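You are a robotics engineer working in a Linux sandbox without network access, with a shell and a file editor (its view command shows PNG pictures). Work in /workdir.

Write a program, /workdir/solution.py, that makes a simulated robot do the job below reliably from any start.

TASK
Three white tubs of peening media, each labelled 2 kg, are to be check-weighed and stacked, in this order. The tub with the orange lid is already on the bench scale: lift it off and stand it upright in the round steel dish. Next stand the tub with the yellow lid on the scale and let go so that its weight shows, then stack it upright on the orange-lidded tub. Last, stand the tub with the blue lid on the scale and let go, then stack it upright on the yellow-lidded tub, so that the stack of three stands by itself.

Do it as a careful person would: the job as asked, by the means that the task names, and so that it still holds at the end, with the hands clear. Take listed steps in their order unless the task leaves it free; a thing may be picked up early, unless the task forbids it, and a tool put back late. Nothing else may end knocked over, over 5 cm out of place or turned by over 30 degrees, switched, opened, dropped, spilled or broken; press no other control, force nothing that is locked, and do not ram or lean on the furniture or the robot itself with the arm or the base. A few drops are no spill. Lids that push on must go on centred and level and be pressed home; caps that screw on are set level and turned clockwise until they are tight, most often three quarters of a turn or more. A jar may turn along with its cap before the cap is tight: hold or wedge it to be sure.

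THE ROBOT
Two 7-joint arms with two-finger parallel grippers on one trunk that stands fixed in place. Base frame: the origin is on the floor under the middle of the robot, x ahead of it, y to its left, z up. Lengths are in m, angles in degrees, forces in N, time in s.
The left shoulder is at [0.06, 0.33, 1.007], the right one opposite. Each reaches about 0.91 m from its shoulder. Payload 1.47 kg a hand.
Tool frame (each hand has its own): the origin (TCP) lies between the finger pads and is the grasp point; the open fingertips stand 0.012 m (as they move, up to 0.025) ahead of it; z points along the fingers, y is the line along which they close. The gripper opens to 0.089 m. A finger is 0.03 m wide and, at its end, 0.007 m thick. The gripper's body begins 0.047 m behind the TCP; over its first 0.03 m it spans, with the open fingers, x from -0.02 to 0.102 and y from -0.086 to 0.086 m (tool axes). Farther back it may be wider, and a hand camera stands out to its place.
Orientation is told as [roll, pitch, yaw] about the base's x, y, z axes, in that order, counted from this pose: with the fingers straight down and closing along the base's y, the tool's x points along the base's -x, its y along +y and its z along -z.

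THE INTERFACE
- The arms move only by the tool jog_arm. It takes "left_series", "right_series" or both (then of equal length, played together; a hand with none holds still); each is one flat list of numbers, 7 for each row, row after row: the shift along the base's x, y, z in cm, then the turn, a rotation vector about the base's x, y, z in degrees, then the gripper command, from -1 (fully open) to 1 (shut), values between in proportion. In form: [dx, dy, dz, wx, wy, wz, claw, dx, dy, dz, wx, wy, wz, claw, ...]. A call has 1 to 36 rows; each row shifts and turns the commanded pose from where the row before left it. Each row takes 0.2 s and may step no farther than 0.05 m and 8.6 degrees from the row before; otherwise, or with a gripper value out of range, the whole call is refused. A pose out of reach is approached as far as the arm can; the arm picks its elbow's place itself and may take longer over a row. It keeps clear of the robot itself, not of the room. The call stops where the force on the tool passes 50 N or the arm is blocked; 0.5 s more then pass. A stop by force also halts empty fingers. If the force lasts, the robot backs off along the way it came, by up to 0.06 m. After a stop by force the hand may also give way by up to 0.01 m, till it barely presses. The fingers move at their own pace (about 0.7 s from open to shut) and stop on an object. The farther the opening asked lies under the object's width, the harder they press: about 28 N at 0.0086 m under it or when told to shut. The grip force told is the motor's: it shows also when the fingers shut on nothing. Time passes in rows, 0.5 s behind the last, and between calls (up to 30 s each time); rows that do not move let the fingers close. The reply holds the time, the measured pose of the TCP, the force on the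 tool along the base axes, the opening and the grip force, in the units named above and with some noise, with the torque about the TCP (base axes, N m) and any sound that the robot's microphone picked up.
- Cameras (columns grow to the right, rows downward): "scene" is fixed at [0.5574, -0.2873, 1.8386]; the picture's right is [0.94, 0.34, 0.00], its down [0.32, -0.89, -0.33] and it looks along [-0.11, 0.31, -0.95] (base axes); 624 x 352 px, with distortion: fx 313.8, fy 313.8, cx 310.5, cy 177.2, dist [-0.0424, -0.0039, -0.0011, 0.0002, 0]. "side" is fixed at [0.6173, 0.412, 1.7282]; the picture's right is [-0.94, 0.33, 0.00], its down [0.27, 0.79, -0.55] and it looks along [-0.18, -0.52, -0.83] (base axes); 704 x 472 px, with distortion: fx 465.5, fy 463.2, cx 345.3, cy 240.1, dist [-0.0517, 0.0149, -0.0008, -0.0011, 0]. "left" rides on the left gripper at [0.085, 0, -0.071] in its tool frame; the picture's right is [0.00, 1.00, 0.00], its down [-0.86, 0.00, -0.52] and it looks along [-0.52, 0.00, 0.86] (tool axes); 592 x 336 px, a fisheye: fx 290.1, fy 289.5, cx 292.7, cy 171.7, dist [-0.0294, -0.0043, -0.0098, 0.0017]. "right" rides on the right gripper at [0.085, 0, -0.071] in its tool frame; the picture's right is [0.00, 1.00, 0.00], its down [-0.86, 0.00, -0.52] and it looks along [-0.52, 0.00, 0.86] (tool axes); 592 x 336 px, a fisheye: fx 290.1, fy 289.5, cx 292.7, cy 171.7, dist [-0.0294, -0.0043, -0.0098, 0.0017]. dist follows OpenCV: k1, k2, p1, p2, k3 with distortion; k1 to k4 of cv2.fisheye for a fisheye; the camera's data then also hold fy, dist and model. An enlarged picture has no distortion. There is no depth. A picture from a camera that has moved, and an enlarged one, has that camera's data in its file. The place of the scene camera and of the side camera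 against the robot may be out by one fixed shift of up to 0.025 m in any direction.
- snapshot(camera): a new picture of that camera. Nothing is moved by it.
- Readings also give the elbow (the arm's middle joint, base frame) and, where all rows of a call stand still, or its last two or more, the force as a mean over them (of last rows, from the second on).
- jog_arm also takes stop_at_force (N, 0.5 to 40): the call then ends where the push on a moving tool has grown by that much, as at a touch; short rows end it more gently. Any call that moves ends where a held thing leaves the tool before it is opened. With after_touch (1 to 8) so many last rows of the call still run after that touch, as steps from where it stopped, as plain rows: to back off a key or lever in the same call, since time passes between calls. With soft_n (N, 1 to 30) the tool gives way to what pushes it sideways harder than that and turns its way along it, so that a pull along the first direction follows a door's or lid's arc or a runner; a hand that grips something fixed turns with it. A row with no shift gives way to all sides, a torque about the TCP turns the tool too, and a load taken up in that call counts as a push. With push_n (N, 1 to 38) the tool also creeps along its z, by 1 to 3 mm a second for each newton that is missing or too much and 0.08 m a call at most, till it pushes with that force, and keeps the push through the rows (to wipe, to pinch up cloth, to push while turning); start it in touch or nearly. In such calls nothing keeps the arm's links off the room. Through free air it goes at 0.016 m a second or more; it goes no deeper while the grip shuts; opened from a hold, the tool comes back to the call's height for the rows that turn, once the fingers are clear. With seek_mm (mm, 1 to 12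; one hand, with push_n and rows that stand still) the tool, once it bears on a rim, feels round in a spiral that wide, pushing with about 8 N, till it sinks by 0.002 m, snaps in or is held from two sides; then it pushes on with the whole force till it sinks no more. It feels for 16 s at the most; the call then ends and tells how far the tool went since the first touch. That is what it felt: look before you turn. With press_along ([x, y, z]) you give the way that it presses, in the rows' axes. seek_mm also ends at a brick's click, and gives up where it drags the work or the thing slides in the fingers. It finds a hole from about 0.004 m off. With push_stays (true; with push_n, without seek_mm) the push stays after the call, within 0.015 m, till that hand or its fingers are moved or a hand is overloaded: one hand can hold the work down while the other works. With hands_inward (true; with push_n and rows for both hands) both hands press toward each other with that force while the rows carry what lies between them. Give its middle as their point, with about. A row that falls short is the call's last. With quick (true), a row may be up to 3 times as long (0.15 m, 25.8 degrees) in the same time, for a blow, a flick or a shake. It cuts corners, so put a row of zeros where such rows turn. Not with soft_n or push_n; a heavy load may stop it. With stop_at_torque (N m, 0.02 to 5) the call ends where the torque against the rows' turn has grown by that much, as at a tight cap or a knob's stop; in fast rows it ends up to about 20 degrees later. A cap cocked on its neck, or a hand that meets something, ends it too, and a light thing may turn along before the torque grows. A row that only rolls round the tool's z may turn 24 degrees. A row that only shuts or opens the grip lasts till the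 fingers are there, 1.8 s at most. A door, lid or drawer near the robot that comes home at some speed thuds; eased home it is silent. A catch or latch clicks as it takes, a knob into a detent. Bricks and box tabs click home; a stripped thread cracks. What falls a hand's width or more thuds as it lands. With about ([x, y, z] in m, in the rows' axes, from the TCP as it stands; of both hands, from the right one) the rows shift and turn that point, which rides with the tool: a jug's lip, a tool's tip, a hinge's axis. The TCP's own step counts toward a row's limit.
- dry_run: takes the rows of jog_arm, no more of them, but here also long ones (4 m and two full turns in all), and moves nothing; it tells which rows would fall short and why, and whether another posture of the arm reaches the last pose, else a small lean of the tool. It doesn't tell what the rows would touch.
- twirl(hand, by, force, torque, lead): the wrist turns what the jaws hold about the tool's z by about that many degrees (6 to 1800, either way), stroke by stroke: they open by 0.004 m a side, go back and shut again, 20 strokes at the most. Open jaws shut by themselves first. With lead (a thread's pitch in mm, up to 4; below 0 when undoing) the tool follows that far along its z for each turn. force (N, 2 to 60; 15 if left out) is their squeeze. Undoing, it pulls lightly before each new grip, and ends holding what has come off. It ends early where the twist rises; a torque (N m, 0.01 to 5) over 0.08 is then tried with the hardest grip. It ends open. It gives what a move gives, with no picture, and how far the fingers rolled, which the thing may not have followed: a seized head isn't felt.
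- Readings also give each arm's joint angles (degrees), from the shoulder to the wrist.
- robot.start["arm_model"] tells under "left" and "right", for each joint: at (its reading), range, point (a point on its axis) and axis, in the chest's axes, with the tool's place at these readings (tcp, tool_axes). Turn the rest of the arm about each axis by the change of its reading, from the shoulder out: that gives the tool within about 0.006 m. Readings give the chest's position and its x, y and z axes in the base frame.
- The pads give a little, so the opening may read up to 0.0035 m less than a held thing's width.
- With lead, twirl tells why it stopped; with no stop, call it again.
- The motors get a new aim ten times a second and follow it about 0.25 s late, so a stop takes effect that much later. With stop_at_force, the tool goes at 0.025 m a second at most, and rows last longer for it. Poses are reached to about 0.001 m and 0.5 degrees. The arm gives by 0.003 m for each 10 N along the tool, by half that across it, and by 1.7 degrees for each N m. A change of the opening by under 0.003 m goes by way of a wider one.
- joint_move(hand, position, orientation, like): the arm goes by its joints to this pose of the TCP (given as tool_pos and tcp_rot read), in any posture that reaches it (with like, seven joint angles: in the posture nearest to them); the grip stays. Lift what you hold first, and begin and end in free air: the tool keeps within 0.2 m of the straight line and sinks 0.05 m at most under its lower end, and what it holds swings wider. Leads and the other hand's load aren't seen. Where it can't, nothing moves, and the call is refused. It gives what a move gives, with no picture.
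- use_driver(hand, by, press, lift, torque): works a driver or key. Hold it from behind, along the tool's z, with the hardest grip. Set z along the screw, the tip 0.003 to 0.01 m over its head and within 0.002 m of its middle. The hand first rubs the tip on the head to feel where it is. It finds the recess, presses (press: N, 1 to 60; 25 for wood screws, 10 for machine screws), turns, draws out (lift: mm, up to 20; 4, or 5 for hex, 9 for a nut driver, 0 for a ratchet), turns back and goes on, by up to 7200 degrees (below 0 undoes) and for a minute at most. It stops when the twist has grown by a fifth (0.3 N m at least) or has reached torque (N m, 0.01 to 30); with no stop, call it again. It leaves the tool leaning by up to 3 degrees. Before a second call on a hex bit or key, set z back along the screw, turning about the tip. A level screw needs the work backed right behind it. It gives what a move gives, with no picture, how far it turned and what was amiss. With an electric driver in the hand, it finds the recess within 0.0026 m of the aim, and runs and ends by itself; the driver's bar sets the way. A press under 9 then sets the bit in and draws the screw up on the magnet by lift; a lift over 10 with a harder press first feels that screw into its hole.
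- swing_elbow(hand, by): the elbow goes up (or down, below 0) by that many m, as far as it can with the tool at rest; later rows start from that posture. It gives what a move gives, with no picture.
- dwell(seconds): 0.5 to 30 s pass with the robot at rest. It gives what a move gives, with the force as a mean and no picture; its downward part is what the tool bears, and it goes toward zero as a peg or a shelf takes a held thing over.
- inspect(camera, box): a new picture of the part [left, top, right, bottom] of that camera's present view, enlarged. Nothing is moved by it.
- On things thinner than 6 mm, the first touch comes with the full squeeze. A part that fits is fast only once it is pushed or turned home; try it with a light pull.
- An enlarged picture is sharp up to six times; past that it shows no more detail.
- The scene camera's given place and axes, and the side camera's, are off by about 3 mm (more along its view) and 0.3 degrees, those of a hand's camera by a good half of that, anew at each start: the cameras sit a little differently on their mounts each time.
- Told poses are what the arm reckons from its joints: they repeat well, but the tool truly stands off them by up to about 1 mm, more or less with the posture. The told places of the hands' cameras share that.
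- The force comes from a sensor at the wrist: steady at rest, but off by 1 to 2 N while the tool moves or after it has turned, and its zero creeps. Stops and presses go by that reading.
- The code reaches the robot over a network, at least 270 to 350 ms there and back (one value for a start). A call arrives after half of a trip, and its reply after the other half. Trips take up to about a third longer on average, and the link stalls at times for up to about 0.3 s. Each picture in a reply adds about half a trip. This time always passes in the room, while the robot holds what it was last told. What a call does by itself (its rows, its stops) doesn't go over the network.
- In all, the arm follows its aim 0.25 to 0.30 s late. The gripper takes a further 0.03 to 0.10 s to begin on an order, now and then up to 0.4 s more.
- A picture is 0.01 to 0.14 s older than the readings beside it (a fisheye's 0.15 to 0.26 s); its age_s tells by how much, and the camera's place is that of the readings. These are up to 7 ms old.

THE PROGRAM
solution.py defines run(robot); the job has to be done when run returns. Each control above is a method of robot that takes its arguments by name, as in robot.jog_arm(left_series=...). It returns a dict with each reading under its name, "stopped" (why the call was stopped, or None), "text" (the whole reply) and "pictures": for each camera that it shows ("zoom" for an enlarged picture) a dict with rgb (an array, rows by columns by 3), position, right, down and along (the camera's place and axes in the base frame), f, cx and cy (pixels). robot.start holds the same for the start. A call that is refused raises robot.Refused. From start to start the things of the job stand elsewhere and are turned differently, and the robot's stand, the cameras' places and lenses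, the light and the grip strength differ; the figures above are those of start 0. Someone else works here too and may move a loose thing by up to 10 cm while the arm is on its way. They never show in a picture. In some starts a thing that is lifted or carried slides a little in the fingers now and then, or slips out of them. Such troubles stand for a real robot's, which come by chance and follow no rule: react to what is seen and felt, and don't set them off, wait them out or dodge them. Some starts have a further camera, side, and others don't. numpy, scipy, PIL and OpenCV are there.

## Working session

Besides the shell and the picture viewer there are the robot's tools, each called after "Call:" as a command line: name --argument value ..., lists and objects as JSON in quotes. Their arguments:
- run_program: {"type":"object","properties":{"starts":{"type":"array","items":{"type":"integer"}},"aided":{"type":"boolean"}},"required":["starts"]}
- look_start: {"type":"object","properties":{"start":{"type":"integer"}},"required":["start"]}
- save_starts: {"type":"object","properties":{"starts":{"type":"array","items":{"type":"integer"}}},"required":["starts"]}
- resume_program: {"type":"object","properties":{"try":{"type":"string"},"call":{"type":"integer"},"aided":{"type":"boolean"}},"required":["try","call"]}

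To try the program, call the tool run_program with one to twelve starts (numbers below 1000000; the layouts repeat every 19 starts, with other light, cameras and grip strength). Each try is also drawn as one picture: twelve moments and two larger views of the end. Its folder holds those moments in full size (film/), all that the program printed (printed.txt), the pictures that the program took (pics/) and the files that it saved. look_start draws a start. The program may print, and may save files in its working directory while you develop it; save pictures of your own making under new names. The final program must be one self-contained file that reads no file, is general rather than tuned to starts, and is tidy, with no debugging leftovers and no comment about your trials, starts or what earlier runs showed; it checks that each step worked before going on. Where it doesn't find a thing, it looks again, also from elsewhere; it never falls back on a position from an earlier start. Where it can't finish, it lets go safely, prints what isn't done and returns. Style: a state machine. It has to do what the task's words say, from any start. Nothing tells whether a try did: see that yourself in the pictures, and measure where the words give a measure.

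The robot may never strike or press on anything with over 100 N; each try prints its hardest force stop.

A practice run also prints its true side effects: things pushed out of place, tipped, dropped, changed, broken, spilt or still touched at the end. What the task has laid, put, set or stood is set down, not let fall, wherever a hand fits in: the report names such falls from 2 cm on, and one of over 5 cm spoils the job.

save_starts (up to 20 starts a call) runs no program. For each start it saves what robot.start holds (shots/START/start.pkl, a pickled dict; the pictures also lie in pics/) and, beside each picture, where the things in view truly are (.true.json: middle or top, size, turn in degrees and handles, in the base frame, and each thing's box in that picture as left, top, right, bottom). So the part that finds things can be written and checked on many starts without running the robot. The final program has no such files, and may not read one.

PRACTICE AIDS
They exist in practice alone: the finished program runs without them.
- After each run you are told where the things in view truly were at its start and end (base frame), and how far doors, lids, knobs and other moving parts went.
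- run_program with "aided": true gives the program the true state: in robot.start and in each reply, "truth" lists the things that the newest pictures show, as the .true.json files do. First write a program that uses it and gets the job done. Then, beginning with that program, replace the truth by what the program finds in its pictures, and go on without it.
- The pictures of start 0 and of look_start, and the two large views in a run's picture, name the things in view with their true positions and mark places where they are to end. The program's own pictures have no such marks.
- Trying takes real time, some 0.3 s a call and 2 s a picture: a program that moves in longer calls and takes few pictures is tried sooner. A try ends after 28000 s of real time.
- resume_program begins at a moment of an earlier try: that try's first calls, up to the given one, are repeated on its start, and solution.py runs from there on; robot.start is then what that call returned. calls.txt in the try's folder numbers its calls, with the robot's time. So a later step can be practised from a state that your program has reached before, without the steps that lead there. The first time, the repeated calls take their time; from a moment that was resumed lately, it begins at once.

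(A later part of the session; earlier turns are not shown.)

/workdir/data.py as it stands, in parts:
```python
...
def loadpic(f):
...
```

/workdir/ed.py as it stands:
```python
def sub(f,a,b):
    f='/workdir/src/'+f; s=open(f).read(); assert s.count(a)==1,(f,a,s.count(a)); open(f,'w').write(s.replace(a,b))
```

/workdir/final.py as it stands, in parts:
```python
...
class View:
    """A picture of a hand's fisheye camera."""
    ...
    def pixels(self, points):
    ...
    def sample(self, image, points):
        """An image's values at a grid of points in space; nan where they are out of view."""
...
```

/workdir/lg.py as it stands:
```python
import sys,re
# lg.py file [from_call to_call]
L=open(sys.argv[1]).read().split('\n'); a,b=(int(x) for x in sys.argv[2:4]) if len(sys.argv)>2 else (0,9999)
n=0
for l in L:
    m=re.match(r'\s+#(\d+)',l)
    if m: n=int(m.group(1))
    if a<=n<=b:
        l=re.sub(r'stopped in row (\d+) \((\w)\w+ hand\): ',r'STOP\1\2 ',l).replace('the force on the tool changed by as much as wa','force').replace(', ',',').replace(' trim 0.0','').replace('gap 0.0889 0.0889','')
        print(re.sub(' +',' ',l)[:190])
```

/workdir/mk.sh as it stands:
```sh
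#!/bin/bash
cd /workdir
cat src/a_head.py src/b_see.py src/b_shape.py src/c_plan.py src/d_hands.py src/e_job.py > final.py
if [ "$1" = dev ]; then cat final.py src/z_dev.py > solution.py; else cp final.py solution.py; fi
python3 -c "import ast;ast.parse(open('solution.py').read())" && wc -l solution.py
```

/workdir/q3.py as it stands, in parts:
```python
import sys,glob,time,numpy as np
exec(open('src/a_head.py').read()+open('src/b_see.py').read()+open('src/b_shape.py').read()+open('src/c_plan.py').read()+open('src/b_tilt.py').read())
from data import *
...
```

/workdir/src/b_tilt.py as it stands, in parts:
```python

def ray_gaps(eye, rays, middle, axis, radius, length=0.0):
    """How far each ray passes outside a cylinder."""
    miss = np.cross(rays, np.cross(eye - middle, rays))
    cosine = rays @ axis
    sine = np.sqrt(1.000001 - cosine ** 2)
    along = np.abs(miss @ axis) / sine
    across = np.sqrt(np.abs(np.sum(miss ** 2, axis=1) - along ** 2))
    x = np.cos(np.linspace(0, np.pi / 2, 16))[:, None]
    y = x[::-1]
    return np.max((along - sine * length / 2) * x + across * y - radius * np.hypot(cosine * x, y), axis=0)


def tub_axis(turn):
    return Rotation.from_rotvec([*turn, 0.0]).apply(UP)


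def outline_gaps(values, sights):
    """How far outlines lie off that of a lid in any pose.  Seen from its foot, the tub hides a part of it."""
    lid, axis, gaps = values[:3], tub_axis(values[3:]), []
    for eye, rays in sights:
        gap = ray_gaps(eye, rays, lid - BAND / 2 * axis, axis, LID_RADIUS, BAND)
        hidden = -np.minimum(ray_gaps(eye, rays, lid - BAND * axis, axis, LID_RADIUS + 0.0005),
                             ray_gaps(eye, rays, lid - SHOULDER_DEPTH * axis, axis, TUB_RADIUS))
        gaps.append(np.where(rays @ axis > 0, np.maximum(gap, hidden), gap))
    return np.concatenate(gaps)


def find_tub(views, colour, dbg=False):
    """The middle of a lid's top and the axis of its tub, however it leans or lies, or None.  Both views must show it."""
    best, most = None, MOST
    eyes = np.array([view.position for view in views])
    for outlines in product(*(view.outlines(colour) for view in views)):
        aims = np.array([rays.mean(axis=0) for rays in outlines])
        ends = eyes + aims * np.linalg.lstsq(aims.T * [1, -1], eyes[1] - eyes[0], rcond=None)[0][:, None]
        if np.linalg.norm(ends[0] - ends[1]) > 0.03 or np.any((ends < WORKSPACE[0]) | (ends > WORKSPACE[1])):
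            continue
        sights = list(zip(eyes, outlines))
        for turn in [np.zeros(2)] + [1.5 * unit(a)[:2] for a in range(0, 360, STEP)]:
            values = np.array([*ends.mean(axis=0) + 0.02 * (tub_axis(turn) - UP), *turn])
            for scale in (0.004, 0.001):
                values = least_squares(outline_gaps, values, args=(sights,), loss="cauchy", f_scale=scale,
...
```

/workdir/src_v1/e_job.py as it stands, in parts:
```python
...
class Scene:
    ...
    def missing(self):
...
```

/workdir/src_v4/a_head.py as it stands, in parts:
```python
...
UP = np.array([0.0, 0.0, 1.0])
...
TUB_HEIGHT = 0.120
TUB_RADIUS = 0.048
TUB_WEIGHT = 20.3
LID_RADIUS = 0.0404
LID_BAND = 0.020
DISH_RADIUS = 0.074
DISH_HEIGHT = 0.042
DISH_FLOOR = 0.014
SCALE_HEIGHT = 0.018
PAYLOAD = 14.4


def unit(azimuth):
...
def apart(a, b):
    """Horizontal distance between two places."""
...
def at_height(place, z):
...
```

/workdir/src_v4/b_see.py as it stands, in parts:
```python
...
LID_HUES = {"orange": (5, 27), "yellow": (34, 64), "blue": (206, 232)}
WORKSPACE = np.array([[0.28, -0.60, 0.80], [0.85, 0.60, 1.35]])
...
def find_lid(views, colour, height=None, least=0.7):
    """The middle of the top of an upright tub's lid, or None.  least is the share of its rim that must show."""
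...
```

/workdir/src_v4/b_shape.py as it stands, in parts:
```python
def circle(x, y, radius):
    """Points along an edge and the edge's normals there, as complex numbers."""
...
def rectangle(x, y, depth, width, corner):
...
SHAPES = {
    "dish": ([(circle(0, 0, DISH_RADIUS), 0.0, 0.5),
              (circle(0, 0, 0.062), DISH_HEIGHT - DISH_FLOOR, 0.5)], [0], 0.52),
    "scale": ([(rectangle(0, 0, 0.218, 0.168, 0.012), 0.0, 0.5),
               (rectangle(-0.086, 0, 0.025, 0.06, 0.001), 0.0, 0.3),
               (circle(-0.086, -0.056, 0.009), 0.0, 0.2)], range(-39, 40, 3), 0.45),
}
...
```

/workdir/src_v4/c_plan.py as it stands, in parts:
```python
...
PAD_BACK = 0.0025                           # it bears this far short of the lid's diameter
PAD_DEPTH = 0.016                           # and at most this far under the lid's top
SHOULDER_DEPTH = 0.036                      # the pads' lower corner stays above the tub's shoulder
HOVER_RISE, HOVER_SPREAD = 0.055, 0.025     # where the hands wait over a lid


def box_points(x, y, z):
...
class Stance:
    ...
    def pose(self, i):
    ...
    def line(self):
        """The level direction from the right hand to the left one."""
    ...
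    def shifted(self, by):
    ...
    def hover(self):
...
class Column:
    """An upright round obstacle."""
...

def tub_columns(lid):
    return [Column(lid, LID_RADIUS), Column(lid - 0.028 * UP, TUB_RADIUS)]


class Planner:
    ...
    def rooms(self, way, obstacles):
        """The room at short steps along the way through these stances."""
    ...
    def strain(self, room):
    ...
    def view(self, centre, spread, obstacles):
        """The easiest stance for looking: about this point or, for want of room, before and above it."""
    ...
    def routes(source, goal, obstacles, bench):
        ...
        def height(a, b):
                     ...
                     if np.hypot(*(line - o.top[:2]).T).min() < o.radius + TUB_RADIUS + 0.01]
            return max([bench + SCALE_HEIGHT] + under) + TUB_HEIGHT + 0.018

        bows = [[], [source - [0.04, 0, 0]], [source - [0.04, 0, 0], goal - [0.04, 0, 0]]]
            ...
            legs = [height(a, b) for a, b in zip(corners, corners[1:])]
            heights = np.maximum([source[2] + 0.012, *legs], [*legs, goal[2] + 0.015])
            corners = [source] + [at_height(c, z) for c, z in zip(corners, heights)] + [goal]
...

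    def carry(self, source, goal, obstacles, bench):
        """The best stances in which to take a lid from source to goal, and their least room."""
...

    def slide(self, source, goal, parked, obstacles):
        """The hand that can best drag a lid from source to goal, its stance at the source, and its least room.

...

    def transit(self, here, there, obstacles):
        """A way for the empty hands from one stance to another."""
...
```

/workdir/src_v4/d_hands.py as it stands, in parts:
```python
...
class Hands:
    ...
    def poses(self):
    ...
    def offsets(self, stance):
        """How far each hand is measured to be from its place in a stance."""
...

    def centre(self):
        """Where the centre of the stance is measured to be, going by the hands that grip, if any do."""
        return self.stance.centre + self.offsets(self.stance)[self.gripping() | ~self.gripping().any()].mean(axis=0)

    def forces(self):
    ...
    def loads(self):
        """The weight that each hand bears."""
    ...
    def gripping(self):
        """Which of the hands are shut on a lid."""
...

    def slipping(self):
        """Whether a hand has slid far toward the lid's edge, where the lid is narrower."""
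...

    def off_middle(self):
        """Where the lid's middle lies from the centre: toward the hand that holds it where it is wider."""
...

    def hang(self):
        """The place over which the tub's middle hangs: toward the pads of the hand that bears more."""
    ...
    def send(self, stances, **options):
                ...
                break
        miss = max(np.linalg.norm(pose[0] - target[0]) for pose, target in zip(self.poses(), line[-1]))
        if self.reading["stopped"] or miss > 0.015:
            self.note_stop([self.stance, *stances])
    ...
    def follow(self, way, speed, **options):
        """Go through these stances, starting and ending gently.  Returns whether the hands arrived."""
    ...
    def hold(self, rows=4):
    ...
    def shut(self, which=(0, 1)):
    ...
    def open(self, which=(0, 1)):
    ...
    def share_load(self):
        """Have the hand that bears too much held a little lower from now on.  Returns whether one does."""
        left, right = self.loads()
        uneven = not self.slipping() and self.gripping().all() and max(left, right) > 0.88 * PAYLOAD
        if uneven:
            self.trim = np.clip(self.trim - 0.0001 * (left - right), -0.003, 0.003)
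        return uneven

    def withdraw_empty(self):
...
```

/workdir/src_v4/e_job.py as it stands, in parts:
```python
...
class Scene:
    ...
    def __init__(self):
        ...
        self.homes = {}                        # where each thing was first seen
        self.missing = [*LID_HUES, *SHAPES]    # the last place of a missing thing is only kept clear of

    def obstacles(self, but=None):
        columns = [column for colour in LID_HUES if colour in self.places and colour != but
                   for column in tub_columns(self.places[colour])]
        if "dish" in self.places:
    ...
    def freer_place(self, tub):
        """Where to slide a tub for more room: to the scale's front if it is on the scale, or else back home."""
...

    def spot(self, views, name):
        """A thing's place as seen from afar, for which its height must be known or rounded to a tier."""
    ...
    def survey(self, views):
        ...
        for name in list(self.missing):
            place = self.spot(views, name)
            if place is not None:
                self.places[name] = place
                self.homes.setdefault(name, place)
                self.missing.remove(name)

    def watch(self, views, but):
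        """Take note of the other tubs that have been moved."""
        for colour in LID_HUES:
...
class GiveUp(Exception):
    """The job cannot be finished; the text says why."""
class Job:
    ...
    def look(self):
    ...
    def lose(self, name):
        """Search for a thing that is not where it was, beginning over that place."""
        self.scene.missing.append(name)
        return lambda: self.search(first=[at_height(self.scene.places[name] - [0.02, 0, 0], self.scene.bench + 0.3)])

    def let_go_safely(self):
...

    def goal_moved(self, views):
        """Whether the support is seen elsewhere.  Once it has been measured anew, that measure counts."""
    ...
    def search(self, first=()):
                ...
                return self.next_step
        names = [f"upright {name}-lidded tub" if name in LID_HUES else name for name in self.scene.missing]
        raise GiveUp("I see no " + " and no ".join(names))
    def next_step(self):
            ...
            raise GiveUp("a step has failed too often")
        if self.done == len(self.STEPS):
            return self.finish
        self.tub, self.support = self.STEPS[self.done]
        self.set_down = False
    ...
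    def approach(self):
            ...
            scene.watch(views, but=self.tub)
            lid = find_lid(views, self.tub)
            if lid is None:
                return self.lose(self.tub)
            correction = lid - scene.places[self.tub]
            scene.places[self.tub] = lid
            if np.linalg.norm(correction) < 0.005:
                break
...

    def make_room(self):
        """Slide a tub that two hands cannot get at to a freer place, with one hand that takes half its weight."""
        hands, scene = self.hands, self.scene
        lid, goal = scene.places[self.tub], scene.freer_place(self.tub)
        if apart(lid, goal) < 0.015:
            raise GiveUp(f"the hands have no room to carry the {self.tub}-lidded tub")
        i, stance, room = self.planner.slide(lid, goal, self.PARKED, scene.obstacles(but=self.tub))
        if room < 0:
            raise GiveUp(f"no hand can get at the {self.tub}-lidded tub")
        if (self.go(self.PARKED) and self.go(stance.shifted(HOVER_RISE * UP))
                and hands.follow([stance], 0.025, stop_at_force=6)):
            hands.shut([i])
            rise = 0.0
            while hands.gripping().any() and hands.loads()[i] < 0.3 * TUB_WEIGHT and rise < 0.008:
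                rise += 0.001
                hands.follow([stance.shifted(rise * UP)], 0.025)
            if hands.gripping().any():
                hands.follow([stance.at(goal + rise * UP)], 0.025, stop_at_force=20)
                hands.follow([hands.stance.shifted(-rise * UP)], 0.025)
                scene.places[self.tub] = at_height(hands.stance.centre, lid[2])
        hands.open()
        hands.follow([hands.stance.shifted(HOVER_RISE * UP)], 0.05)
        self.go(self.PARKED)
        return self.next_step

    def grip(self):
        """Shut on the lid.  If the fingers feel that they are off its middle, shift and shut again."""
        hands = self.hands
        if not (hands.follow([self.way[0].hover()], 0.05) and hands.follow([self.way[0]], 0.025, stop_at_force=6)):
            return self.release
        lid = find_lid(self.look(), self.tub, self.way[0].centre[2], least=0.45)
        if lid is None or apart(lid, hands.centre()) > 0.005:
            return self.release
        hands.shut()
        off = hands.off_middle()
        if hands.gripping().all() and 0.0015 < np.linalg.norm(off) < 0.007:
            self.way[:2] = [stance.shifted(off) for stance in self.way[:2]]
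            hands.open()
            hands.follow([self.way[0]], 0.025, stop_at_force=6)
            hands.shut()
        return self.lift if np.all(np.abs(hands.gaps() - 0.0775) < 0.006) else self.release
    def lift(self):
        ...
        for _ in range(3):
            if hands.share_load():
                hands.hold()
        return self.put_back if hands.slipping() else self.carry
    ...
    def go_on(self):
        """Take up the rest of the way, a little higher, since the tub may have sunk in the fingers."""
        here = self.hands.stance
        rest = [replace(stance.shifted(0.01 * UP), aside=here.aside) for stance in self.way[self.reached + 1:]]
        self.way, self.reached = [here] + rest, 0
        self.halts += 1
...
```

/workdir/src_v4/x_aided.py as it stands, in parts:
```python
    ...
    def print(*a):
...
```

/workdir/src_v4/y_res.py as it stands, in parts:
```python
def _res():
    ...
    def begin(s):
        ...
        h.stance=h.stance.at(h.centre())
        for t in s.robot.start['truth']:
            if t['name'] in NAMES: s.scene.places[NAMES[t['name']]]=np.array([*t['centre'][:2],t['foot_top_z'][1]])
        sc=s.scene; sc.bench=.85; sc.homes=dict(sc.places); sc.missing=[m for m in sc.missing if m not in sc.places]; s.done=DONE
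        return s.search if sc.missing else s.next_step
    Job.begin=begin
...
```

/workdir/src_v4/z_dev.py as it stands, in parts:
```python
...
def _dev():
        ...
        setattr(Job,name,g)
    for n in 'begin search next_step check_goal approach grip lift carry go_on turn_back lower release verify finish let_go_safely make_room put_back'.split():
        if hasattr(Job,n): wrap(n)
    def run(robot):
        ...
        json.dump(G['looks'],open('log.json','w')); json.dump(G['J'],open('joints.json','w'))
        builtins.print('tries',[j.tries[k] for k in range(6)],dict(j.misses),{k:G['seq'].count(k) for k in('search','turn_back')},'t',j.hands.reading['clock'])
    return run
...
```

```bash
cd /workdir && python3 - <<'EOF'
from ed import sub
open('src/b_tilt.py','w').write('''

def ray_gaps(eye, rays, middle, axis, radius, length=0.0):
    """How far each ray passes outside a cylinder."""
    miss = np.cross(rays, np.cross(eye - middle, rays))
    cosine = rays @ axis
    sine = np.sqrt(1.000001 - cosine ** 2)
    along = np.abs(miss @ axis) / sine
    across = np.sqrt(np.abs(np.sum(miss ** 2, axis=1) - along ** 2))
    x = np.cos(np.linspace(0, np.pi / 2, 16))[:, None]
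    y = x[::-1]
    return np.max((along - sine * length / 2) * x + across * y - radius * np.hypot(cosine * x, y), axis=0)


def tub_axis(turn):
    return Rotation.from_rotvec([*turn, 0.0]).apply(UP)


def outline_gaps(values, sights):
    """How far outlines lie off that of a lid in any pose.  Seen from its foot, the tub hides a part of it."""
    lid, axis, band, gaps = values[:3], tub_axis(values[3:]), 0.9 * LID_BAND, []
    for eye, rays in sights:
        gap = ray_gaps(eye, rays, lid - band / 2 * axis, axis, LID_RADIUS, band)
        hidden = -np.minimum(ray_gaps(eye, rays, lid - band * axis, axis, LID_RADIUS + 0.0005),
                             ray_gaps(eye, rays, lid - SHOULDER_DEPTH * axis, axis, TUB_RADIUS))
        gaps.append(np.where(rays @ axis > 0, np.maximum(gap, hidden), gap))
    return np.concatenate(gaps)


def find_tipped(views, colour):
    """The middle of a lid's top and the axis of its tub, however that leans or lies.  Both views must show it."""
    best, most = (None, UP), 0.68
    eyes = np.array([view.position for view in views])
    for outlines in product(*(view.outlines(colour) for view in views)):
        aims = np.array([rays.mean(axis=0) for rays in outlines])
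        ends = eyes + aims * np.linalg.lstsq(aims.T * [1, -1], eyes[1] - eyes[0], rcond=None)[0][:, None]
        if np.linalg.norm(ends[0] - ends[1]) > 0.03 or np.any((ends < WORKSPACE[0]) | (ends > WORKSPACE[1])):
            continue
        sights = list(zip(eyes, outlines))
        for turn in [np.zeros(2)] + [1.5 * unit(a)[:2] for a in range(0, 360, 60)]:
            values = np.array([*ends.mean(axis=0) + 0.02 * (tub_axis(turn) - UP), *turn])
            for scale in (0.004, 0.001):
                values = least_squares(outline_gaps, values, args=(sights,), loss="cauchy", f_scale=scale,
                                       x_scale=[0.01, 0.01, 0.01, 0.3, 0.3], max_nfev=15).x
            lid, axis = values[:3], tub_axis(values[3:])
            support = min(np.mean(np.exp(-(outline_gaps(values, [sight]) / 0.003) ** 2)) for sight in sights)
            if support > most and axis[2] > -0.35 and np.linalg.norm(lid - ends[0]) < 0.05:
                best, most = (lid, axis), support
    return best
''')
sub('a_head.py','''LID_BAND = 0.020
''','''LID_BAND = 0.020
SHOULDER_DEPTH = 0.036   # from this far under the lid's top, a tub has its full width
''')
sub('a_head.py','''SCALE_HEIGHT = 0.018
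''','''SCALE_HEIGHT = 0.018
SCALE_SIZE = np.array([0.218, 0.168])
SCALE_BUTTON = np.array([-0.086, -0.056, 0.002])
''')
sub('b_shape.py','rectangle(0, 0, 0.218, 0.168, 0.012)','rectangle(0, 0, *SCALE_SIZE, 0.012)')
sub('b_shape.py','circle(-0.086, -0.056, 0.009)','circle(*SCALE_BUTTON[:2], 0.009)')
sub('c_plan.py','''PAD_DEPTH = 0.016                           # and at most this far under the lid's top
SHOULDER_DEPTH = 0.036                      # the pads' lower corner stays above the tub's shoulder
HOVER_RISE, HOVER_SPREAD = 0.055, 0.025     # where the hands wait over a lid
''','''PAD_DEPTH = 0.016                           # and at most this far under the lid's top
PINCH_DEPTH = 0.010                         # a hand that works alone has its TCP this far under it
HOVER_RISE, HOVER_SPREAD = 0.055, 0.025     # where the hands wait over a lid
CLEARANCE = 0.030                           # under a carried tub: the arms sag, and it may slide in the fingers
''')
sub('c_plan.py','''def tub_columns(lid):
    return [Column(lid, LID_RADIUS), Column(lid - 0.028 * UP, TUB_RADIUS)]
''','''def tub_columns(lid, axis=None):
    """The space that a tub takes up: standing or, with an axis given, fallen over."""
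    if axis is None:
        return [Column(lid, LID_RADIUS), Column(lid - 0.028 * UP, TUB_RADIUS)]
    return [Column(lid - depth * axis + TUB_RADIUS * UP, TUB_RADIUS + 0.005) for depth in (0.03, 0.06, 0.09)]
''')
sub('c_plan.py','+ TUB_HEIGHT + 0.018\n','+ TUB_HEIGHT + CLEARANCE\n')
sub('c_plan.py','np.maximum([source[2] + 0.012, *legs], [*legs, goal[2] + 0.015])','np.maximum([source[2] + CLEARANCE, *legs], [*legs, goal[2] + CLEARANCE])')
s=open('src/c_plan.py').read()
a=s.index('    def slide('); b=s.index('    def transit(')
s=s[:a]+'''    def single(self, path, attitudes, parked, obstacles):
        """The hand that can best take its TCP along a path alone, the stances for that, and their least room.

        attitudes are the azimuths and tilts that will do.  The other hand stays parked.
        """
        options = []
        for (i, side), (azimuth, tilt) in product(enumerate((1, -1)), attitudes):
            heading, works = (side * azimuth + 90) % 360 - 90, np.arange(2) == i
            if -10 <= heading <= 190:
                stance = replace(parked, azimuth=np.where(works, side * heading, parked.azimuth),
                                 tilt=np.where(works, tilt, parked.tilt))
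                way = [replace(stance, aside=np.outer(works, point - stance.pose(i)[0]))
                       for point in (path[0] + 1.5 * HOVER_RISE * UP, *path, path[-1] + HOVER_RISE * UP)]
                room = self.rooms(way, obstacles).min()
                options.append((self.strain(room) - 10 * side * path[0][1] + 0.01 * abs(heading - 90), i, way, room))
        return min(options, key=lambda option: option[0])[1:]

'''+s[b:]
open('src/c_plan.py','w').write(s)

sub('d_hands.py','''    def hang(self):''','''    def too_deep(self):
        """How much higher each hand should be, if it has shut on the tub's shoulder, which is wider than the lid."""
        return (self.gaps() > 0.0815) * (self.gaps() - 0.078)

    def hang(self):''')
sub('d_hands.py','''        miss = max(np.linalg.norm(pose[0] - target[0]) for pose, target in zip(self.poses(), line[-1]))
''','''        misses = np.array([np.linalg.norm(pose[0] - target[0]) for pose, target in zip(self.poses(), line[-1])])
        miss = misses[self.working()].max()
''')
sub('d_hands.py','''    def centre(self):
        """Where the centre of the stance is measured to be, going by the hands that grip, if any do."""
        return self.stance.centre + self.offsets(self.stance)[self.gripping() | ~self.gripping().any()].mean(axis=0)
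''','''    def centre(self):
        """Where the centre of the stance is measured to be."""
        return self.stance.centre + self.offsets(self.stance)[self.working()].mean(axis=0)
''')
sub('d_hands.py','''    def slipping(self):''','''    def working(self):
        """The hands whose places count: those that grip, if any do."""
        return self.gripping() | ~self.gripping().any()

    def slipping(self):''')
sub('d_hands.py','''        """Have the hand that bears too much held a little lower from now on.  Returns whether one does."""
        left, right = self.loads()
        uneven = not self.slipping() and self.gripping().all() and max(left, right) > 0.88 * PAYLOAD
        if uneven:
            self.trim = np.clip(self.trim - 0.0001 * (left - right), -0.003, 0.003)
        return uneven
''','''        """Lower a hand that bears too much, and raise the other."""
        for _ in range(3):
            left, right = self.loads()
            if self.gripping().all() and not self.slipping() and max(left, right) > 0.9 * PAYLOAD:
                self.trim = np.clip(self.trim - np.clip(0.00025 * (left - right), -0.004, 0.004), -0.009, 0.009)
                self.hold()
''')

sub('e_job.py','''        self.missing = [*LID_HUES, *SHAPES]    # the last place of a missing thing is only kept clear of
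''','''        self.missing = [*LID_HUES, *SHAPES]    # the last place of a missing thing is only kept clear of
        self.fallen = {}                       # the axis of each tub that has fallen over
''')
sub('e_job.py','for column in tub_columns(self.places[colour])]','for column in tub_columns(self.places[colour], self.fallen.get(colour))]')
sub('e_job.py','''    def spot(self, views, name):''','''    def grounds(self, place, within, but):
        """The heights of what lies under a round patch."""
        scale, dish = self.places["scale"], self.places["dish"]
        things = self.obstacles(but) + [Column(scale + SCALE_BUTTON, 0.015)]
        heights = set()
        for point in (place + share * within * unit(a) for share in (0.5, 1.0) for a in range(0, 360, 30)):
            tops = [thing.top[2] for thing in things if apart(point, thing.top) < thing.radius]
            if apart(point, dish) < DISH_RADIUS - 0.012 and len(tops) == 1:
                tops = [self.bench + DISH_FLOOR]
            heights.add(max([self.bench + SCALE_HEIGHT * np.all(np.abs(point - scale)[:2] < SCALE_SIZE / 2), *tops]))
        return heights

    def way_up(self, tub):
        """The path for a pinch on a fallen tub's lid that tips it upright over the edge of its foot.

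        On the way the foot is dragged along, if need be, to where the tub has level ground to stand on.
        """
        lid, axis = self.places[tub], self.fallen[tub]
        ahead, pinch = at_height(axis, 0.0) / np.hypot(*axis[:2]), lid - PINCH_DEPTH * axis
        edge = lid - TUB_HEIGHT * axis + TUB_RADIUS * np.cross(np.cross(UP, ahead), axis)
        ground = min(self.grounds(edge, 0.015, tub), key=lambda height: abs(height - edge[2]))
        arm = complex(-TUB_RADIUS, TUB_HEIGHT - PINCH_DEPTH)
        first = np.arcsin(np.clip((pinch[2] - ground) / abs(arm), -1, 1))
        edge = goal = at_height(pinch - abs(arm) * np.cos(first) * ahead, ground)
        for drag in np.arange(0.0, 0.14, 0.01):
            heights = self.grounds(edge + (drag - TUB_RADIUS) * ahead, TUB_RADIUS + 0.005, tub)
            if len(heights) == 1 and min(heights) <= ground:
                goal = at_height(edge + drag * ahead, min(heights))
                break
        dragging = max(first, 1.0)
        return [pivot + abs(arm) * (np.cos(angle) * ahead + np.sin(angle) * UP)
                for pivot, angles in ((edge, (first, dragging)), (goal, (dragging, np.angle(arm))))
                for angle in np.linspace(*angles, 6)]

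    def spot(self, views, name):''')
sub('e_job.py','''            place = self.spot(views, name)
            if place is not None:
                self.places[name] = place
''','''            place = self.spot(views, name)
            if place is None and name in LID_HUES and name in self.places:
                place, axis = find_tipped(views, name)
                if axis[2] < 0.7:
                    self.fallen[name] = axis
            if place is not None:
                self.places[name] = place
''')
sub('e_job.py','''        self.scene.missing.append(name)
''','''        self.scene.missing.append(name)
        self.scene.fallen.pop(name, None)
''')
sub('e_job.py','''        names = [f"upright {name}-lidded tub" if''','''        names = [f"{name}-lidded tub" if''')
sub('e_job.py','''        if self.done == len(self.STEPS):
            return self.finish
''','''        if self.scene.fallen:
            self.tub = next(iter(self.scene.fallen))
            return self.stand_up
        if self.done == len(self.STEPS):
            return self.finish
''')
sub('e_job.py','''            lid = find_lid(views, self.tub)
            if lid is None:
                return self.lose(self.tub)
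            correction''','''            lid = find_lid(views, self.tub)
            if lid is None:
                lid, axis = find_tipped(views, self.tub)
                if lid is None or axis[2] < 0.7:
                    return self.lose(self.tub)
            correction''')
s=open('src/e_job.py').read()
a=s.index('    def make_room('); b=s.index('    def carry(')
s=s[:a]+'''    def make_room(self):
        """Slide a tub that two hands cannot get at to a freer place.

        The hand pulls nearly along the line on which its fingers close, so that the tub cannot pivot between them.
        """
        lid, goal = self.scene.places[self.tub], self.scene.freer_place(self.tub)
        if apart(lid, goal) < 0.015:
            raise GiveUp(f"the hands have no room to carry the {self.tub}-lidded tub")
        path = [place + (rise - PINCH_DEPTH) * UP for place, rise in ((lid, 0), (lid, 0.006), (goal, 0.006), (goal, 0))]
        azimuths = [a for a in range(0, 360, 10) if abs(unit(a) @ (goal - lid)) < 0.45 * apart(lid, goal)]
        self.move_alone(path, product(azimuths, (30, 45, 15, 0)))
        return self.next_step

    def stand_up(self):
        """Measure a fallen tub from above, and tip it upright while its lid pivots between the fingers."""
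        scene = self.scene
        self.go_over(scene.places[self.tub] + 0.15 * UP, spread=0.08)
        lid, axis = find_tipped(self.look(), self.tub)
        if axis[2] < 0.7:
            scene.places[self.tub], scene.fallen[self.tub] = lid, axis
            azimuth = np.degrees(np.arctan2(axis[1], axis[0]))
            attitudes = [(azimuth, tilt) for tilt in (30, 15, 45)] + [(azimuth + 180, tilt) for tilt in (-15, -30, 0)]
            self.move_alone(scene.way_up(self.tub), attitudes)
        return self.lose(self.tub)

    def grip(self):
        """Shut on the lid.  If the fingers feel that they are too deep or off its middle, shift and shut again."""
        hands = self.hands
        if not (hands.follow([self.way[0].hover()], 0.05) and hands.follow([self.way[0]], 0.025, stop_at_force=6)):
            return self.release
        lid = find_lid(self.look(), self.tub, self.way[0].centre[2], least=0.45)
        if lid is None or apart(lid, hands.centre()) > 0.005:
            return self.release
        hands.shut()
        for _ in range(2):
            if hands.too_deep().any():
                self.way = [replace(stance, aside=stance.aside + np.outer(hands.too_deep(), UP)) for stance in self.way]
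            elif hands.gripping().all() and 0.0015 < np.linalg.norm(hands.off_middle()) < 0.007:
                self.way[:2] = [stance.shifted(hands.off_middle()) for stance in self.way[:2]]
            else:
                break
            hands.open()
            hands.follow([self.way[0]], 0.025, stop_at_force=6)
            hands.shut()
        return self.lift if np.all(np.abs(hands.gaps() - 0.0775) < 0.006) else self.release

    def lift(self):
        """Take the tub's weight, half in each hand."""
        hands = self.hands
        self.reached, self.halts, self.returning = 0, 0, False
        for rise in (0.01, 0.02, 0.03):
            hands.follow([self.way[0].shifted(rise * UP)], 0.015)
            hands.share_load()
            if hands.slipping():
                break
            if hands.loads().sum() > 0.8 * TUB_WEIGHT:
                return self.carry
        return self.put_back

'''+s[b:]
open('src/e_job.py','w').write(s)
sub('e_job.py','''        hands.share_load()
        if not (self.returning or self.halts):''','''        if hands.loads().sum() < 0.7 * TUB_WEIGHT:
            return self.go_on
        hands.share_load()
        if not (self.returning or self.halts):''')
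sub('e_job.py','''        """Take up the rest of the way, a little higher, since the tub may have sunk in the fingers."""
        here = self.hands.stance
        rest = [replace(stance.shifted(0.01 * UP), aside=here.aside) for stance in self.way[self.reached + 1:]]
''','''        """Take up the rest of the way, a little higher, since the tub may have sunk or caught on something."""
        here = self.hands.stance
        rest = [replace(s.shifted(0.012 * UP), aside=here.aside) for s in (here, *self.way[self.reached + 1:])]
''')
sub('e_job.py','''    def goal_moved(self, views):''','''    def move_alone(self, path, attitudes):
        """Pinch the lid with one hand and take it along a path on which the ground bears much of the tub's weight."""
        hands = self.hands
        i, way, room = self.planner.single(path, attitudes, self.PARKED, self.scene.obstacles(but=self.tub))
        if room < 0:
            raise GiveUp(f"no hand can get at the {self.tub}-lidded tub")
        if self.go(self.PARKED) and self.go(way[0]) and hands.follow([way[1]], 0.025, stop_at_force=6):
            hands.shut([i])
            if hands.gripping().any() and hands.follow(way[2:-1], 0.025, stop_at_force=25):
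                self.scene.places[self.tub] = path[-1] + PINCH_DEPTH * UP
                self.scene.fallen.pop(self.tub, None)
        hands.open()
        hands.follow([hands.stance.shifted(HOVER_RISE * UP)], 0.05)
        self.go(self.PARKED)

    def goal_moved(self, views):''')
sub('z_dev.py','make_room put_back','make_room put_back stand_up')
sub('z_dev.py',"for k in('search','turn_back')","for k in('search','turn_back','stand_up','make_room') if k in G['seq']")
EOF
sed -i 's#src/b_see.py src/b_shape.py#src/b_see.py src/b_tilt.py src/b_shape.py#' mk.sh && ./mk.sh dev && cat p14.py | head -20 && python3 p14.py | tail -32
```

```text
1304 solution.py
exec(open('p8.py').read().split("if __name__")[0])
import time
np.set_printoptions(precision=3,suppress=True)
if len(sys.argv)>1: exec(sys.argv[1]); P=Planner(st)
def info(way,obs):
    full=[way[0].hover(),*way,way[-1].hover()]; ss=in_steps(full,.015); b=[]
    for i in (0,1):
        t,a=map(np.array,zip(*(s.pose(i) for s in ss))); b.append(P.bend(P.arms[i],t-P.arms[i]['behind']*a[:,:,2],a[:,:,2]).min())
    Planner.bend0=Planner.bend; Planner.bend=staticmethod(lambda arm,kn,al: np.full(len(kn),90.)); r=P.rooms(full,obs).min(); Planner.bend=staticmethod(Planner.bend0)
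    return f'room {r*1e3:3.0f} bend {b[0]:3.0f} {b[1]:3.0f}'
if __name__=='__main__':
 for sx,sy in ((.53,-.07),(.53,-.12),(.58,-.07),(.58,-.12),(.63,-.07),(.63,-.12)):
  for step,(tub,sup) in enumerate(Job.STEPS):
    S=scene(sx,sy,step); t=time.time(); way,room=P.carry(S.places[tub],S.seat(sup),S.obstacles(tub),.85)
    print(sx,sy,tub[0],sup[0],info(way,S.obstacles(tub)),way[0].azimuth,way[-1].azimuth,way[0].tilt,len(way),round(time.time()-t,1))
0.53 -0.07 o d room  24 bend  80  32 [  65. -115.] [  70. -110.] [40. 50.] 6 0.4
0.53 -0.07 y s room  15 bend  34  40 [  60. -125.] [110. -75.] [55. 35.] 10 1.2
0.53 -0.07 y o room  28 bend  80  37 [  65. -120.] [  65. -120.] [45. 45.] 7 0.5
0.53 -0.07 b s room  23 bend  32  95 [120. -60.] [120. -60.] [35. 55.] 5 0.3
0.53 -0.07 b y room  23 bend  32  87 [120. -65.] [100. -85.] [35. 55.] 9 0.6
0.53 -0.12 o d room  20 bend  92  30 [  60. -115.] [  60. -115.] [45. 45.] 6 0.3
0.53 -0.12 y s room  15 bend  35  34 [  60. -125.] [105. -80.] [55. 35.] 10 1.2
0.53 -0.12 y o room  28 bend  81  38 [  65. -120.] [  65. -120.] [45. 45.] 7 0.5
0.53 -0.12 b s room  23 bend  33  98 [120. -60.] [120. -60.] [35. 55.] 5 0.3
0.53 -0.12 b y room  23 bend  33  95 [120. -60.] [100. -80.] [35. 55.] 9 0.6
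0.58 -0.07 o d room  24 bend  89  36 [  65. -115.] [  70. -110.] [40. 50.] 6 0.3
0.58 -0.07 y s room  14 bend  37  46 [  65. -120.] [110. -75.] [55. 35.] 10 1.2
0.58 -0.07 y o room  28 bend  92  39 [  65. -120.] [  75. -110.] [45. 45.] 7 0.5
0.58 -0.07 b s room  23 bend  37  97 [120. -65.] [120. -65.] [35. 55.] 5 0.3
0.58 -0.07 b y room  16 bend  31  83 [120. -70.] [ 95. -95.] [40. 50.] 9 0.6
0.58 -0.12 o d room  24 bend  87  33 [  70. -115.] [  70. -115.] [40. 50.] 6 0.3
0.58 -0.12 y s room  14 bend  37  43 [  65. -120.] [105. -80.] [55. 35.] 10 1.2
0.58 -0.12 y o room  25 bend  86  48 [  70. -115.] [  80. -105.] [45. 45.] 7 0.5
0.58 -0.12 b s room  23 bend  38 100 [115. -70.] [120. -65.] [35. 55.] 5 0.3
0.58 -0.12 b y room  16 bend  31  86 [120. -70.] [ 95. -95.] [40. 50.] 9 0.6
0.63 -0.07 o d room  18 bend  87  41 [  75. -110.] [  75. -110.] [40. 50.] 6 0.3
0.63 -0.07 y s room   4 bend  46  40 [  75. -115.] [105. -85.] [50. 40.] 10 1.2
0.63 -0.07 y o room  26 bend  51  77 [100. -85.] [  85. -100.] [50. 40.] 7 0.5
0.63 -0.07 b s room  14 bend  36 104 [110. -75.] [120. -65.] [40. 50.] 5 0.3
0.63 -0.07 b y room   4 bend  28  77 [120. -75.] [  95. -100.] [55. 55.] 9 0.6
0.63 -0.12 o d room  15 bend  81  50 [  80. -105.] [  80. -105.] [45. 45.] 6 0.4
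0.63 -0.12 y s room  13 bend  37  42 [  75. -120.] [110. -85.] [55. 35.] 10 1.2
0.63 -0.12 y o room  26 bend  50  79 [100. -85.] [ 90. -95.] [50. 40.] 7 0.6
0.63 -0.12 b s room  10 bend  31 106 [110. -75.] [120. -65.] [45. 45.] 5 0.3
0.63 -0.12 b y room   4 bend  25  80 [120. -75.] [  95. -100.] [55. 55.] 9 0.6
```

```bash
cd /workdir && python3 - <<'EOF'
from ed import sub
sub('y_res.py','''        return s.search if sc.missing else s.next_step''','''        for t in s.robot.start['truth']:
            if t['name'] in NAMES and 'tub' in t['name'] and t.get('tilt',0)>40: return s.lose(NAMES[t['name']])
        return s.search if sc.missing else s.next_step''')
EOF
cat > res.sh <<'EOF'
#!/bin/bash
cd /workdir; ./mk.sh dev >/dev/null; (cat final.py; echo "DONE=$1"; cat src/y_res.py src/z_dev.py) > solution.py
EOF
chmod +x res.sh; ./res.sh 3
```

```text
(no output)
```

Call:
resume_program --try "032_start55" --call 153 --aided true

```text
start 55: the program ran to its end; ended at 669 s after 90 calls; force stops 0; side effects: bead stock tipped; picture: runs/043_start55/film.png
truly, at the start (base frame, m): coarse steel shot tub middle [0.58, -0.07, 0.928], turned -90.0 degrees; steel parts dish middle [0.6, 0.11, 0.871], turned -90.0 degrees; fine steel shot tub middle [0.6, 0.25, 0.91], turned -90.0 degrees; bench scale middle [0.58, -0.07, 0.859], turned -90.0 degrees; ceramic bead tub middle [0.59, -0.23, 0.91], turned -90.0 degrees; bench scale tare button middle [0.494, -0.125, 0.869], slid to -0.0 (shut 0.0, open 0.002)
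truly, at the end (base frame, m): coarse steel shot tub middle [0.598, 0.105, 0.924], turned -75.0 degrees; steel parts dish middle [0.6, 0.11, 0.871], turned -90.0 degrees; fine steel shot tub middle [0.597, 0.102, 1.044], turned -23.0 degrees; bench scale middle [0.582, -0.07, 0.859], turned -89.0 degrees; ceramic bead tub middle [0.619, -0.285, 0.897], turned -157.0 degrees; bench scale tare button middle [0.496, -0.126, 0.869], slid to -0.0 (shut 0.0, open 0.002)
truly, parts that move: bench scale tare button slides from 0 (shut) to 2 (open) mm: -0 at the start, -0 to -0 on the way, -0 at the end; start button slides from 0 (shut) to 4 (open) mm: -0 at the start, -0 to -0 on the way, -0 at the end; stop button slides from 0 (shut) to 4 (open) mm: -0 at the start, -0 to -0 on the way, -0 at the end; main switch turns from 0 (shut) to 90 (open) degrees: 90 at the start, 90 to 90 on the way, 90 at the end; zero count button slides from 0 (shut) to 4 (open) mm: -0 at the start, -0 to -0 on the way, -0 at the end
Stopped: a step has failed too often. Not done: stand the blue-lidded tub on the scale; stand the blue-lidded tub on the yellow-lidded tub.
tries [0, 0, 0, 11, 0, 0] {} {'search': 11, 'stand_up': 10} t 669.0
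```

```bash
cd /workdir && python3 lg.py runs/043_start55/log.txt 0 14; cat > q4.py <<'EOF'
import sys,glob,time,numpy as np
exec(open('final.py').read())
from data import *
d=sys.argv[1]; fs=sorted(f for f in glob.glob(d+'/pics/*.png') if not os.path.basename(f).startswith('000'))
print(fs[:6])
EOF
python3 q4.py runs/043_start55
```

```text
begin None None done 0
 sees orange [598,105,984] err [0,0,0]
 sees dish [600,110,892] err [0,0,0]
 sees yellow [597,102,1104] err [0,0,0]
 sees scale [582,-70,868] err [0,0,0]
 sees blue [614,-287,960] err [0,0,0]
search None None done 3
 #1 t=340.3 tcp[587,-288,1191] F[[-0.2,0.1,-0.4],[-0.5,0.4,0.1]] gap 0.0889 0.0884 
 sees blue [629,-321,940] err [15,-34,-20]
next_step None None done 3
stand_up blue None done 3
 #4 t=346.0 tcp[624,-322,1076] F[[-0.2,0.0,-0.3],[-0.3,0.2,0.0]] gap 0.0889 0.0884 
 #7 t=356.3 tcp[352,0,1257] F[[-0.2,-0.0,-0.4],[-0.3,0.2,-0.1]] gap 0.0889 0.0884 
 #8 t=362.4 tcp[492,-28,1118] F[[-0.0,-0.0,-0.3],[-0.3,0.1,-0.1]] gap 0.0889 0.0884 
 #9 t=366.6 tcp[493,-28,1086] F[[-0.1,-0.3,-0.3],[2.9,0.7,1.1]] STOP17r the force on the tool changed by as much as 
 #10 t=369.8 tcp[492,-28,1141] F[[0.0,0.0,-0.2],[0.1,0.1,-0.2]] gap 0.0889 0.0884 
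 #11 t=376.9 tcp[352,0,1256] F[[0.0,0.0,-0.2],[0.1,0.1,-0.2]] gap 0.0889 0.0884 
 sees blue [636,-335,895] err [18,-50,-67]
search blue None done 3
 #12 t=383.6 tcp[602,-337,1190] F[[0.0,-0.0,-0.2],[-0.0,0.2,0.2]] gap 0.0889 0.0884 
 sees blue [643,-338,895] err [25,-53,-67]
next_step blue None done 3
stand_up blue None done 3
['runs/043_start55/pics/191_left.png', 'runs/043_start55/pics/192_right.png', 'runs/043_start55/pics/194_left.png', 'runs/043_start55/pics/195_right.png', 'runs/043_start55/pics/204_left.png', 'runs/043_start55/pics/205_right.png']
```

```bash
cd /workdir && cat > q2.py <<'EOF'
import sys,glob,time,numpy as np
exec(open('final.py').read())
from data import *
tiles=[]; c=sys.argv[2]; d=sys.argv[1]
for k in map(int,sys.argv[3:]):
    fs=[f'{d}/pics/{k:03d}_left.png',f'{d}/pics/{k+1:03d}_right.png']
    P=[loadpic(f) for f in fs]; V=[View(p) for p in P]; lid,axis=find_tipped(V,c); print(k,lid,axis)
    turn=np.cross(UP,axis); turn=turn/np.linalg.norm(turn)*np.arccos(axis[2])
    for p,v in zip(P,V):
        c0=v.pixels(lid[None])[0].astype(int); Z=2.5; N=400
        gx,gy=np.meshgrid((np.arange(N)-N/2)/Z+c0[0],(np.arange(N)-N/2)/Z+c0[1])
        im=cv2.remap(p['rgb'],gx.astype('f4'),gy.astype('f4'),cv2.INTER_CUBIC)
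        m=cv2.remap(v.masks[c],gx.astype('f4'),gy.astype('f4'),cv2.INTER_NEAREST)
        g=outline_gaps(np.array([*lid,*turn[:2]]),[(v.position,v.rays(np.column_stack([gx.ravel(),gy.ravel()])))]).reshape(gx.shape)
        cv2.drawContours(im,cv2.findContours(m,cv2.RETR_LIST,1)[0],-1,(255,0,255),1)
        cv2.drawContours(im,cv2.findContours((g<0).astype('u1'),cv2.RETR_LIST,1)[0],-1,(0,255,0),1)
        tiles.append(im)
cv2.imwrite('/tmp/m.png',np.vstack([np.hstack(tiles[::2]),np.hstack(tiles[1::2])])[:,:,::-1])
EOF
python3 q2.py runs/043_start55 blue 191 194 204; python3 lg.py runs/043_start55/log.txt 14 60 | grep -E "STOP|sees|gap 0.0[0-7]"
```

```text
191 [ 0.62857281 -0.32115002  0.94000093] [ 0.38880538 -0.89039767 -0.23669047]
194 [ 0.6362778  -0.33525575  0.89534539] [ 0.40951123 -0.87272299 -0.26581035]
204 [ 0.64319788 -0.33778727  0.89478587] [ 0.40946292 -0.89559536 -0.17392258]
 sees blue [642,-336,895] err [24,-51,-67]
 #26 t=428.6 tcp[495,-29,1082] F[[0.0,0.1,0.0],[-0.9,-1.5,-0.7]] STOP18r the force on the tool changed by as much as 
 sees blue [642,-337,896] err [23,-52,-66]
 sees blue [642,-336,895] err [23,-51,-67]
 #37 t=476.1 tcp[495,-29,1084] F[[0.1,0.3,-0.3],[0.0,-0.6,0.1]] STOP17r the force on the tool changed by as much as 
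 sees blue [642,-337,895] err [23,-52,-67]
 sees blue [643,-337,895] err [24,-52,-67]
 sees blue [643,-337,894] err [24,-52,-68]
 sees blue [642,-336,894] err [23,-51,-68]
 sees blue [643,-338,895] err [24,-53,-67]
```

View /tmp/m.png

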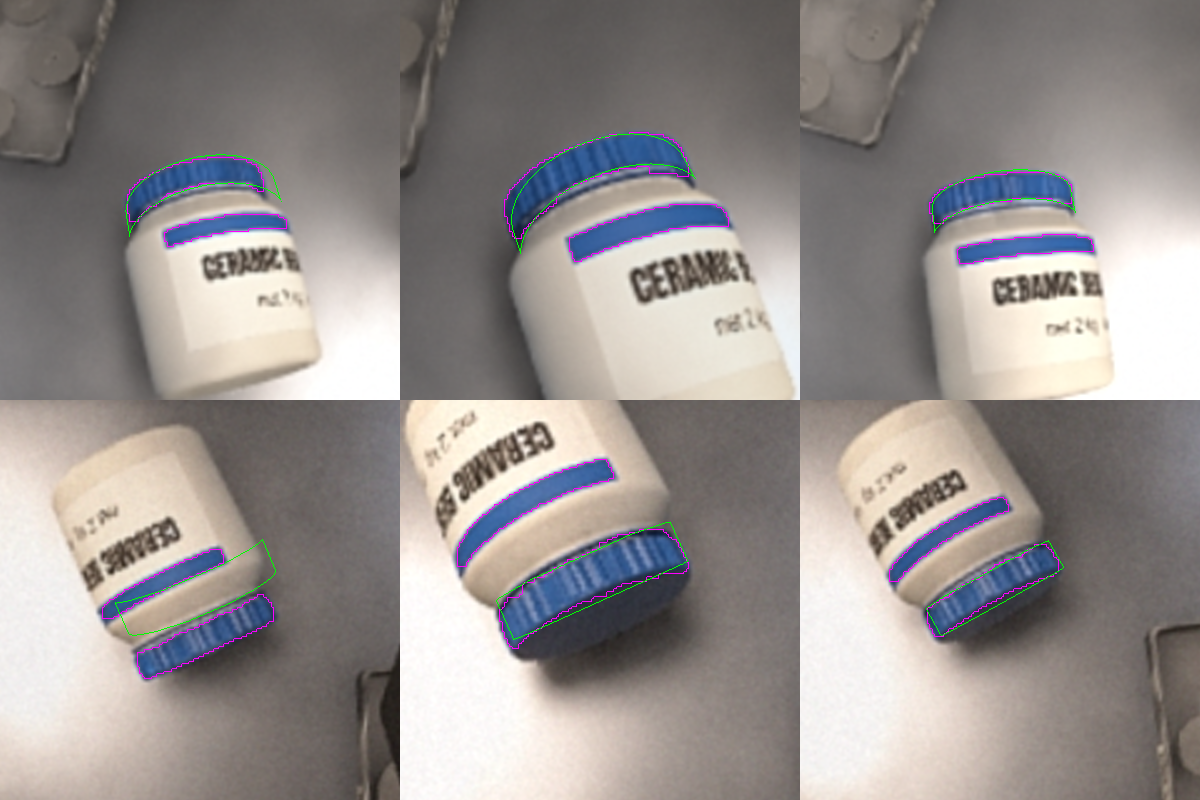

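```bash
cd /workdir && python3 lg.py runs/043_start55/log.txt 14 30 | grep "#"; python3 - <<'EOF'
from ed import sub
sub('b_tilt.py','''    """How far outlines lie off that of a lid in any pose.  Seen from its foot, the tub hides a part of it."""
''','''    """How far outlines lie off that of a lid in any pose.  The tub may hide a part of it, and its top be in shade."""
''')
sub('b_tilt.py','''        gaps.append(np.where(rays @ axis > 0, np.maximum(gap, hidden), gap))
''','''        rim = ray_gaps(eye, rays, lid, axis, LID_RADIUS)
        gaps.append(np.where(rays @ axis > 0, np.maximum(gap, hidden), np.where(abs(rim) < abs(gap), rim, gap)))
''')
EOF
./mk.sh dev; cat > q1.py <<'EOF'
import sys,glob,time,numpy as np
exec(open('final.py').read())
from data import *
for d,c,sl in (('043_start55','blue',slice(0,10)),('032_start55','blue',slice(-18,None)),('032_start57','orange',slice(-18,None)),('032_start61','yellow',slice(-18,None)),('032_start64','yellow',slice(-18,None))):
    fs=sorted(glob.glob(f'runs/{d}/pics/*.png'))[sl]
    print(d)
    for a,b in zip(fs[::2],fs[1::2]):
        v=[View(loadpic(f)) for f in (a,b)]; t=time.time(); r=find_tipped(v,c)
        if r[0] is not None: print('  ',a[-12:-9],(r[0]*1000).round(),'az %.0f tilt %.0f'%(np.degrees(np.arctan2(r[1][1],r[1][0])),np.degrees(np.arccos(r[1][2]))),'%.1fs'%(time.time()-t))
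EOF
python3 q1.py
```

```text
 #15 t=392.2 tcp[635,-339,1031] F[[0.1,0.3,-0.3],[0.0,0.2,0.1]] gap 0.0889 0.0884 
 #18 t=400.4 tcp[609,-339,1190] F[[-0.0,0.0,-0.2],[0.0,0.1,0.3]] gap 0.0889 0.0884 
 #21 t=408.4 tcp[632,-336,1031] F[[-0.1,0.0,-0.2],[0.0,0.3,0.2]] gap 0.0889 0.0884 
 #24 t=418.7 tcp[352,1,1256] F[[-0.3,0.2,-0.3],[0.0,0.3,-0.1]] gap 0.0889 0.0884 
 #25 t=424.2 tcp[495,-28,1118] F[[-0.1,0.1,-0.6],[0.2,0.1,-0.2]] gap 0.0889 0.0884 
 #26 t=428.6 tcp[495,-29,1082] F[[0.0,0.1,0.0],[-0.9,-1.5,-0.7]] STOP18r the force on the tool changed by as much as 
 #27 t=431.8 tcp[495,-28,1138] F[[-0.2,0.0,0.3],[-0.1,0.1,-0.0]] gap 0.0889 0.0884 
 #28 t=439.1 tcp[352,0,1256] F[[0.2,0.1,-0.1],[0.0,0.1,-0.1]] gap 0.0889 0.0884 
 #29 t=445.8 tcp[607,-338,1190] F[[0.2,0.2,0.3],[-0.1,0.3,0.1]] gap 0.0889 0.0884 
1305 solution.py
043_start55
   191 [ 629. -321.  940.] az -66 tilt 104 1.6s
   194 [ 639. -342.  896.] az -67 tilt 92 2.8s
   204 [ 636. -322.  898.] az 114 tilt 81 2.9s
   207 [ 642. -337.  896.] az -68 tilt 98 2.7s
   211 [ 643. -338.  895.] az -66 tilt 99 2.8s
032_start55
   156 [ 633. -328.  888.] az 115 tilt 85 3.4s
   159 [ 639. -342.  891.] az -67 tilt 98 1.3s
   166 [ 642. -345.  890.] az -65 tilt 93 0.7s
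032_start57
   034 [665. -13. 907.] az -115 tilt 95 2.8s
   038 [664. -16. 911.] az -115 tilt 92 1.3s
   041 [664. -21. 913.] az -116 tilt 87 2.7s
   049 [661. -19. 920.] az -116 tilt 87 0.6s
   053 [672.  -2. 911.] az 65 tilt 91 0.6s
   056 [671.  -4. 916.] az 64 tilt 92 0.6s
032_start61
   142 [643. -18. 966.] az 67 tilt 95 2.8s
   145 [638. -23. 915.] az 67 tilt 91 2.8s
   149 [640. -27. 911.] az 64 tilt 97 2.8s
   155 [638. -21. 918.] az 66 tilt 91 0.6s
   159 [636. -24. 915.] az 67 tilt 92 2.7s
   162 [639. -23. 916.] az 67 tilt 92 1.4s
032_start64
   180 [649. -81. 910.] az -170 tilt 92 2.8s
   183 [644. -81. 919.] az -173 tilt 89 2.3s
   196 [661. -78. 921.] az 7 tilt 93 2.2s
   199 [662. -76. 921.] az 9 tilt 91 0.7s
```

```bash
cd /workdir && cat > q5.py <<'EOF'
import sys,glob,time,numpy as np
exec(open('final.py').read())
from data import *
for f,lid,axis in (('runs/043_start55/pics/195_right.png',[.639,-.342,.897],[.42,-.9,0]),('runs/043_start55/pics/205_right.png',[.644,-.339,.897],[.42,-.9,0]),('runs/032_start61/pics/145_left.png',[.639,-.023,.916],[.39,.92,0])):
    v=View(loadpic(f)); lid=np.array(lid); axis=np.array(axis); w=np.cross(axis,UP)
    P=np.array([[lid+z*UP+x*w for x in(-.015,0,.015)] for z in (.025,0,-.02,-.03,-.06,-.08)])
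    print(f); print(np.round(v.sample(v.hsv,P).mean(1),2).tolist().__repr__().replace('0000000','')[:0]); print(np.array2string(v.sample(v.hsv,P).mean(1).T,precision=2,suppress_small=True))
EOF
python3 q5.py
```

```text
runs/043_start55/pics/195_right.png

[[221.55 222.55 223.96 225.96 250.79 238.25]
 [  0.32   0.28   0.25   0.21   0.03   0.02]
 [  0.25   0.26   0.25   0.25   0.2    0.23]]
runs/043_start55/pics/205_right.png

[[220.07 225.12 225.53 224.04 242.46 270.61]
 [  0.46   0.24   0.2    0.19   0.07   0.03]
 [  0.36   0.27   0.26   0.26   0.21   0.21]]
runs/032_start61/pics/145_left.png

[[40.41 39.94 38.65 38.   33.51 26.93]
 [ 0.64  0.56  0.48  0.38  0.08  0.05]
 [ 0.45  0.43  0.41  0.38  0.32  0.33]]
```

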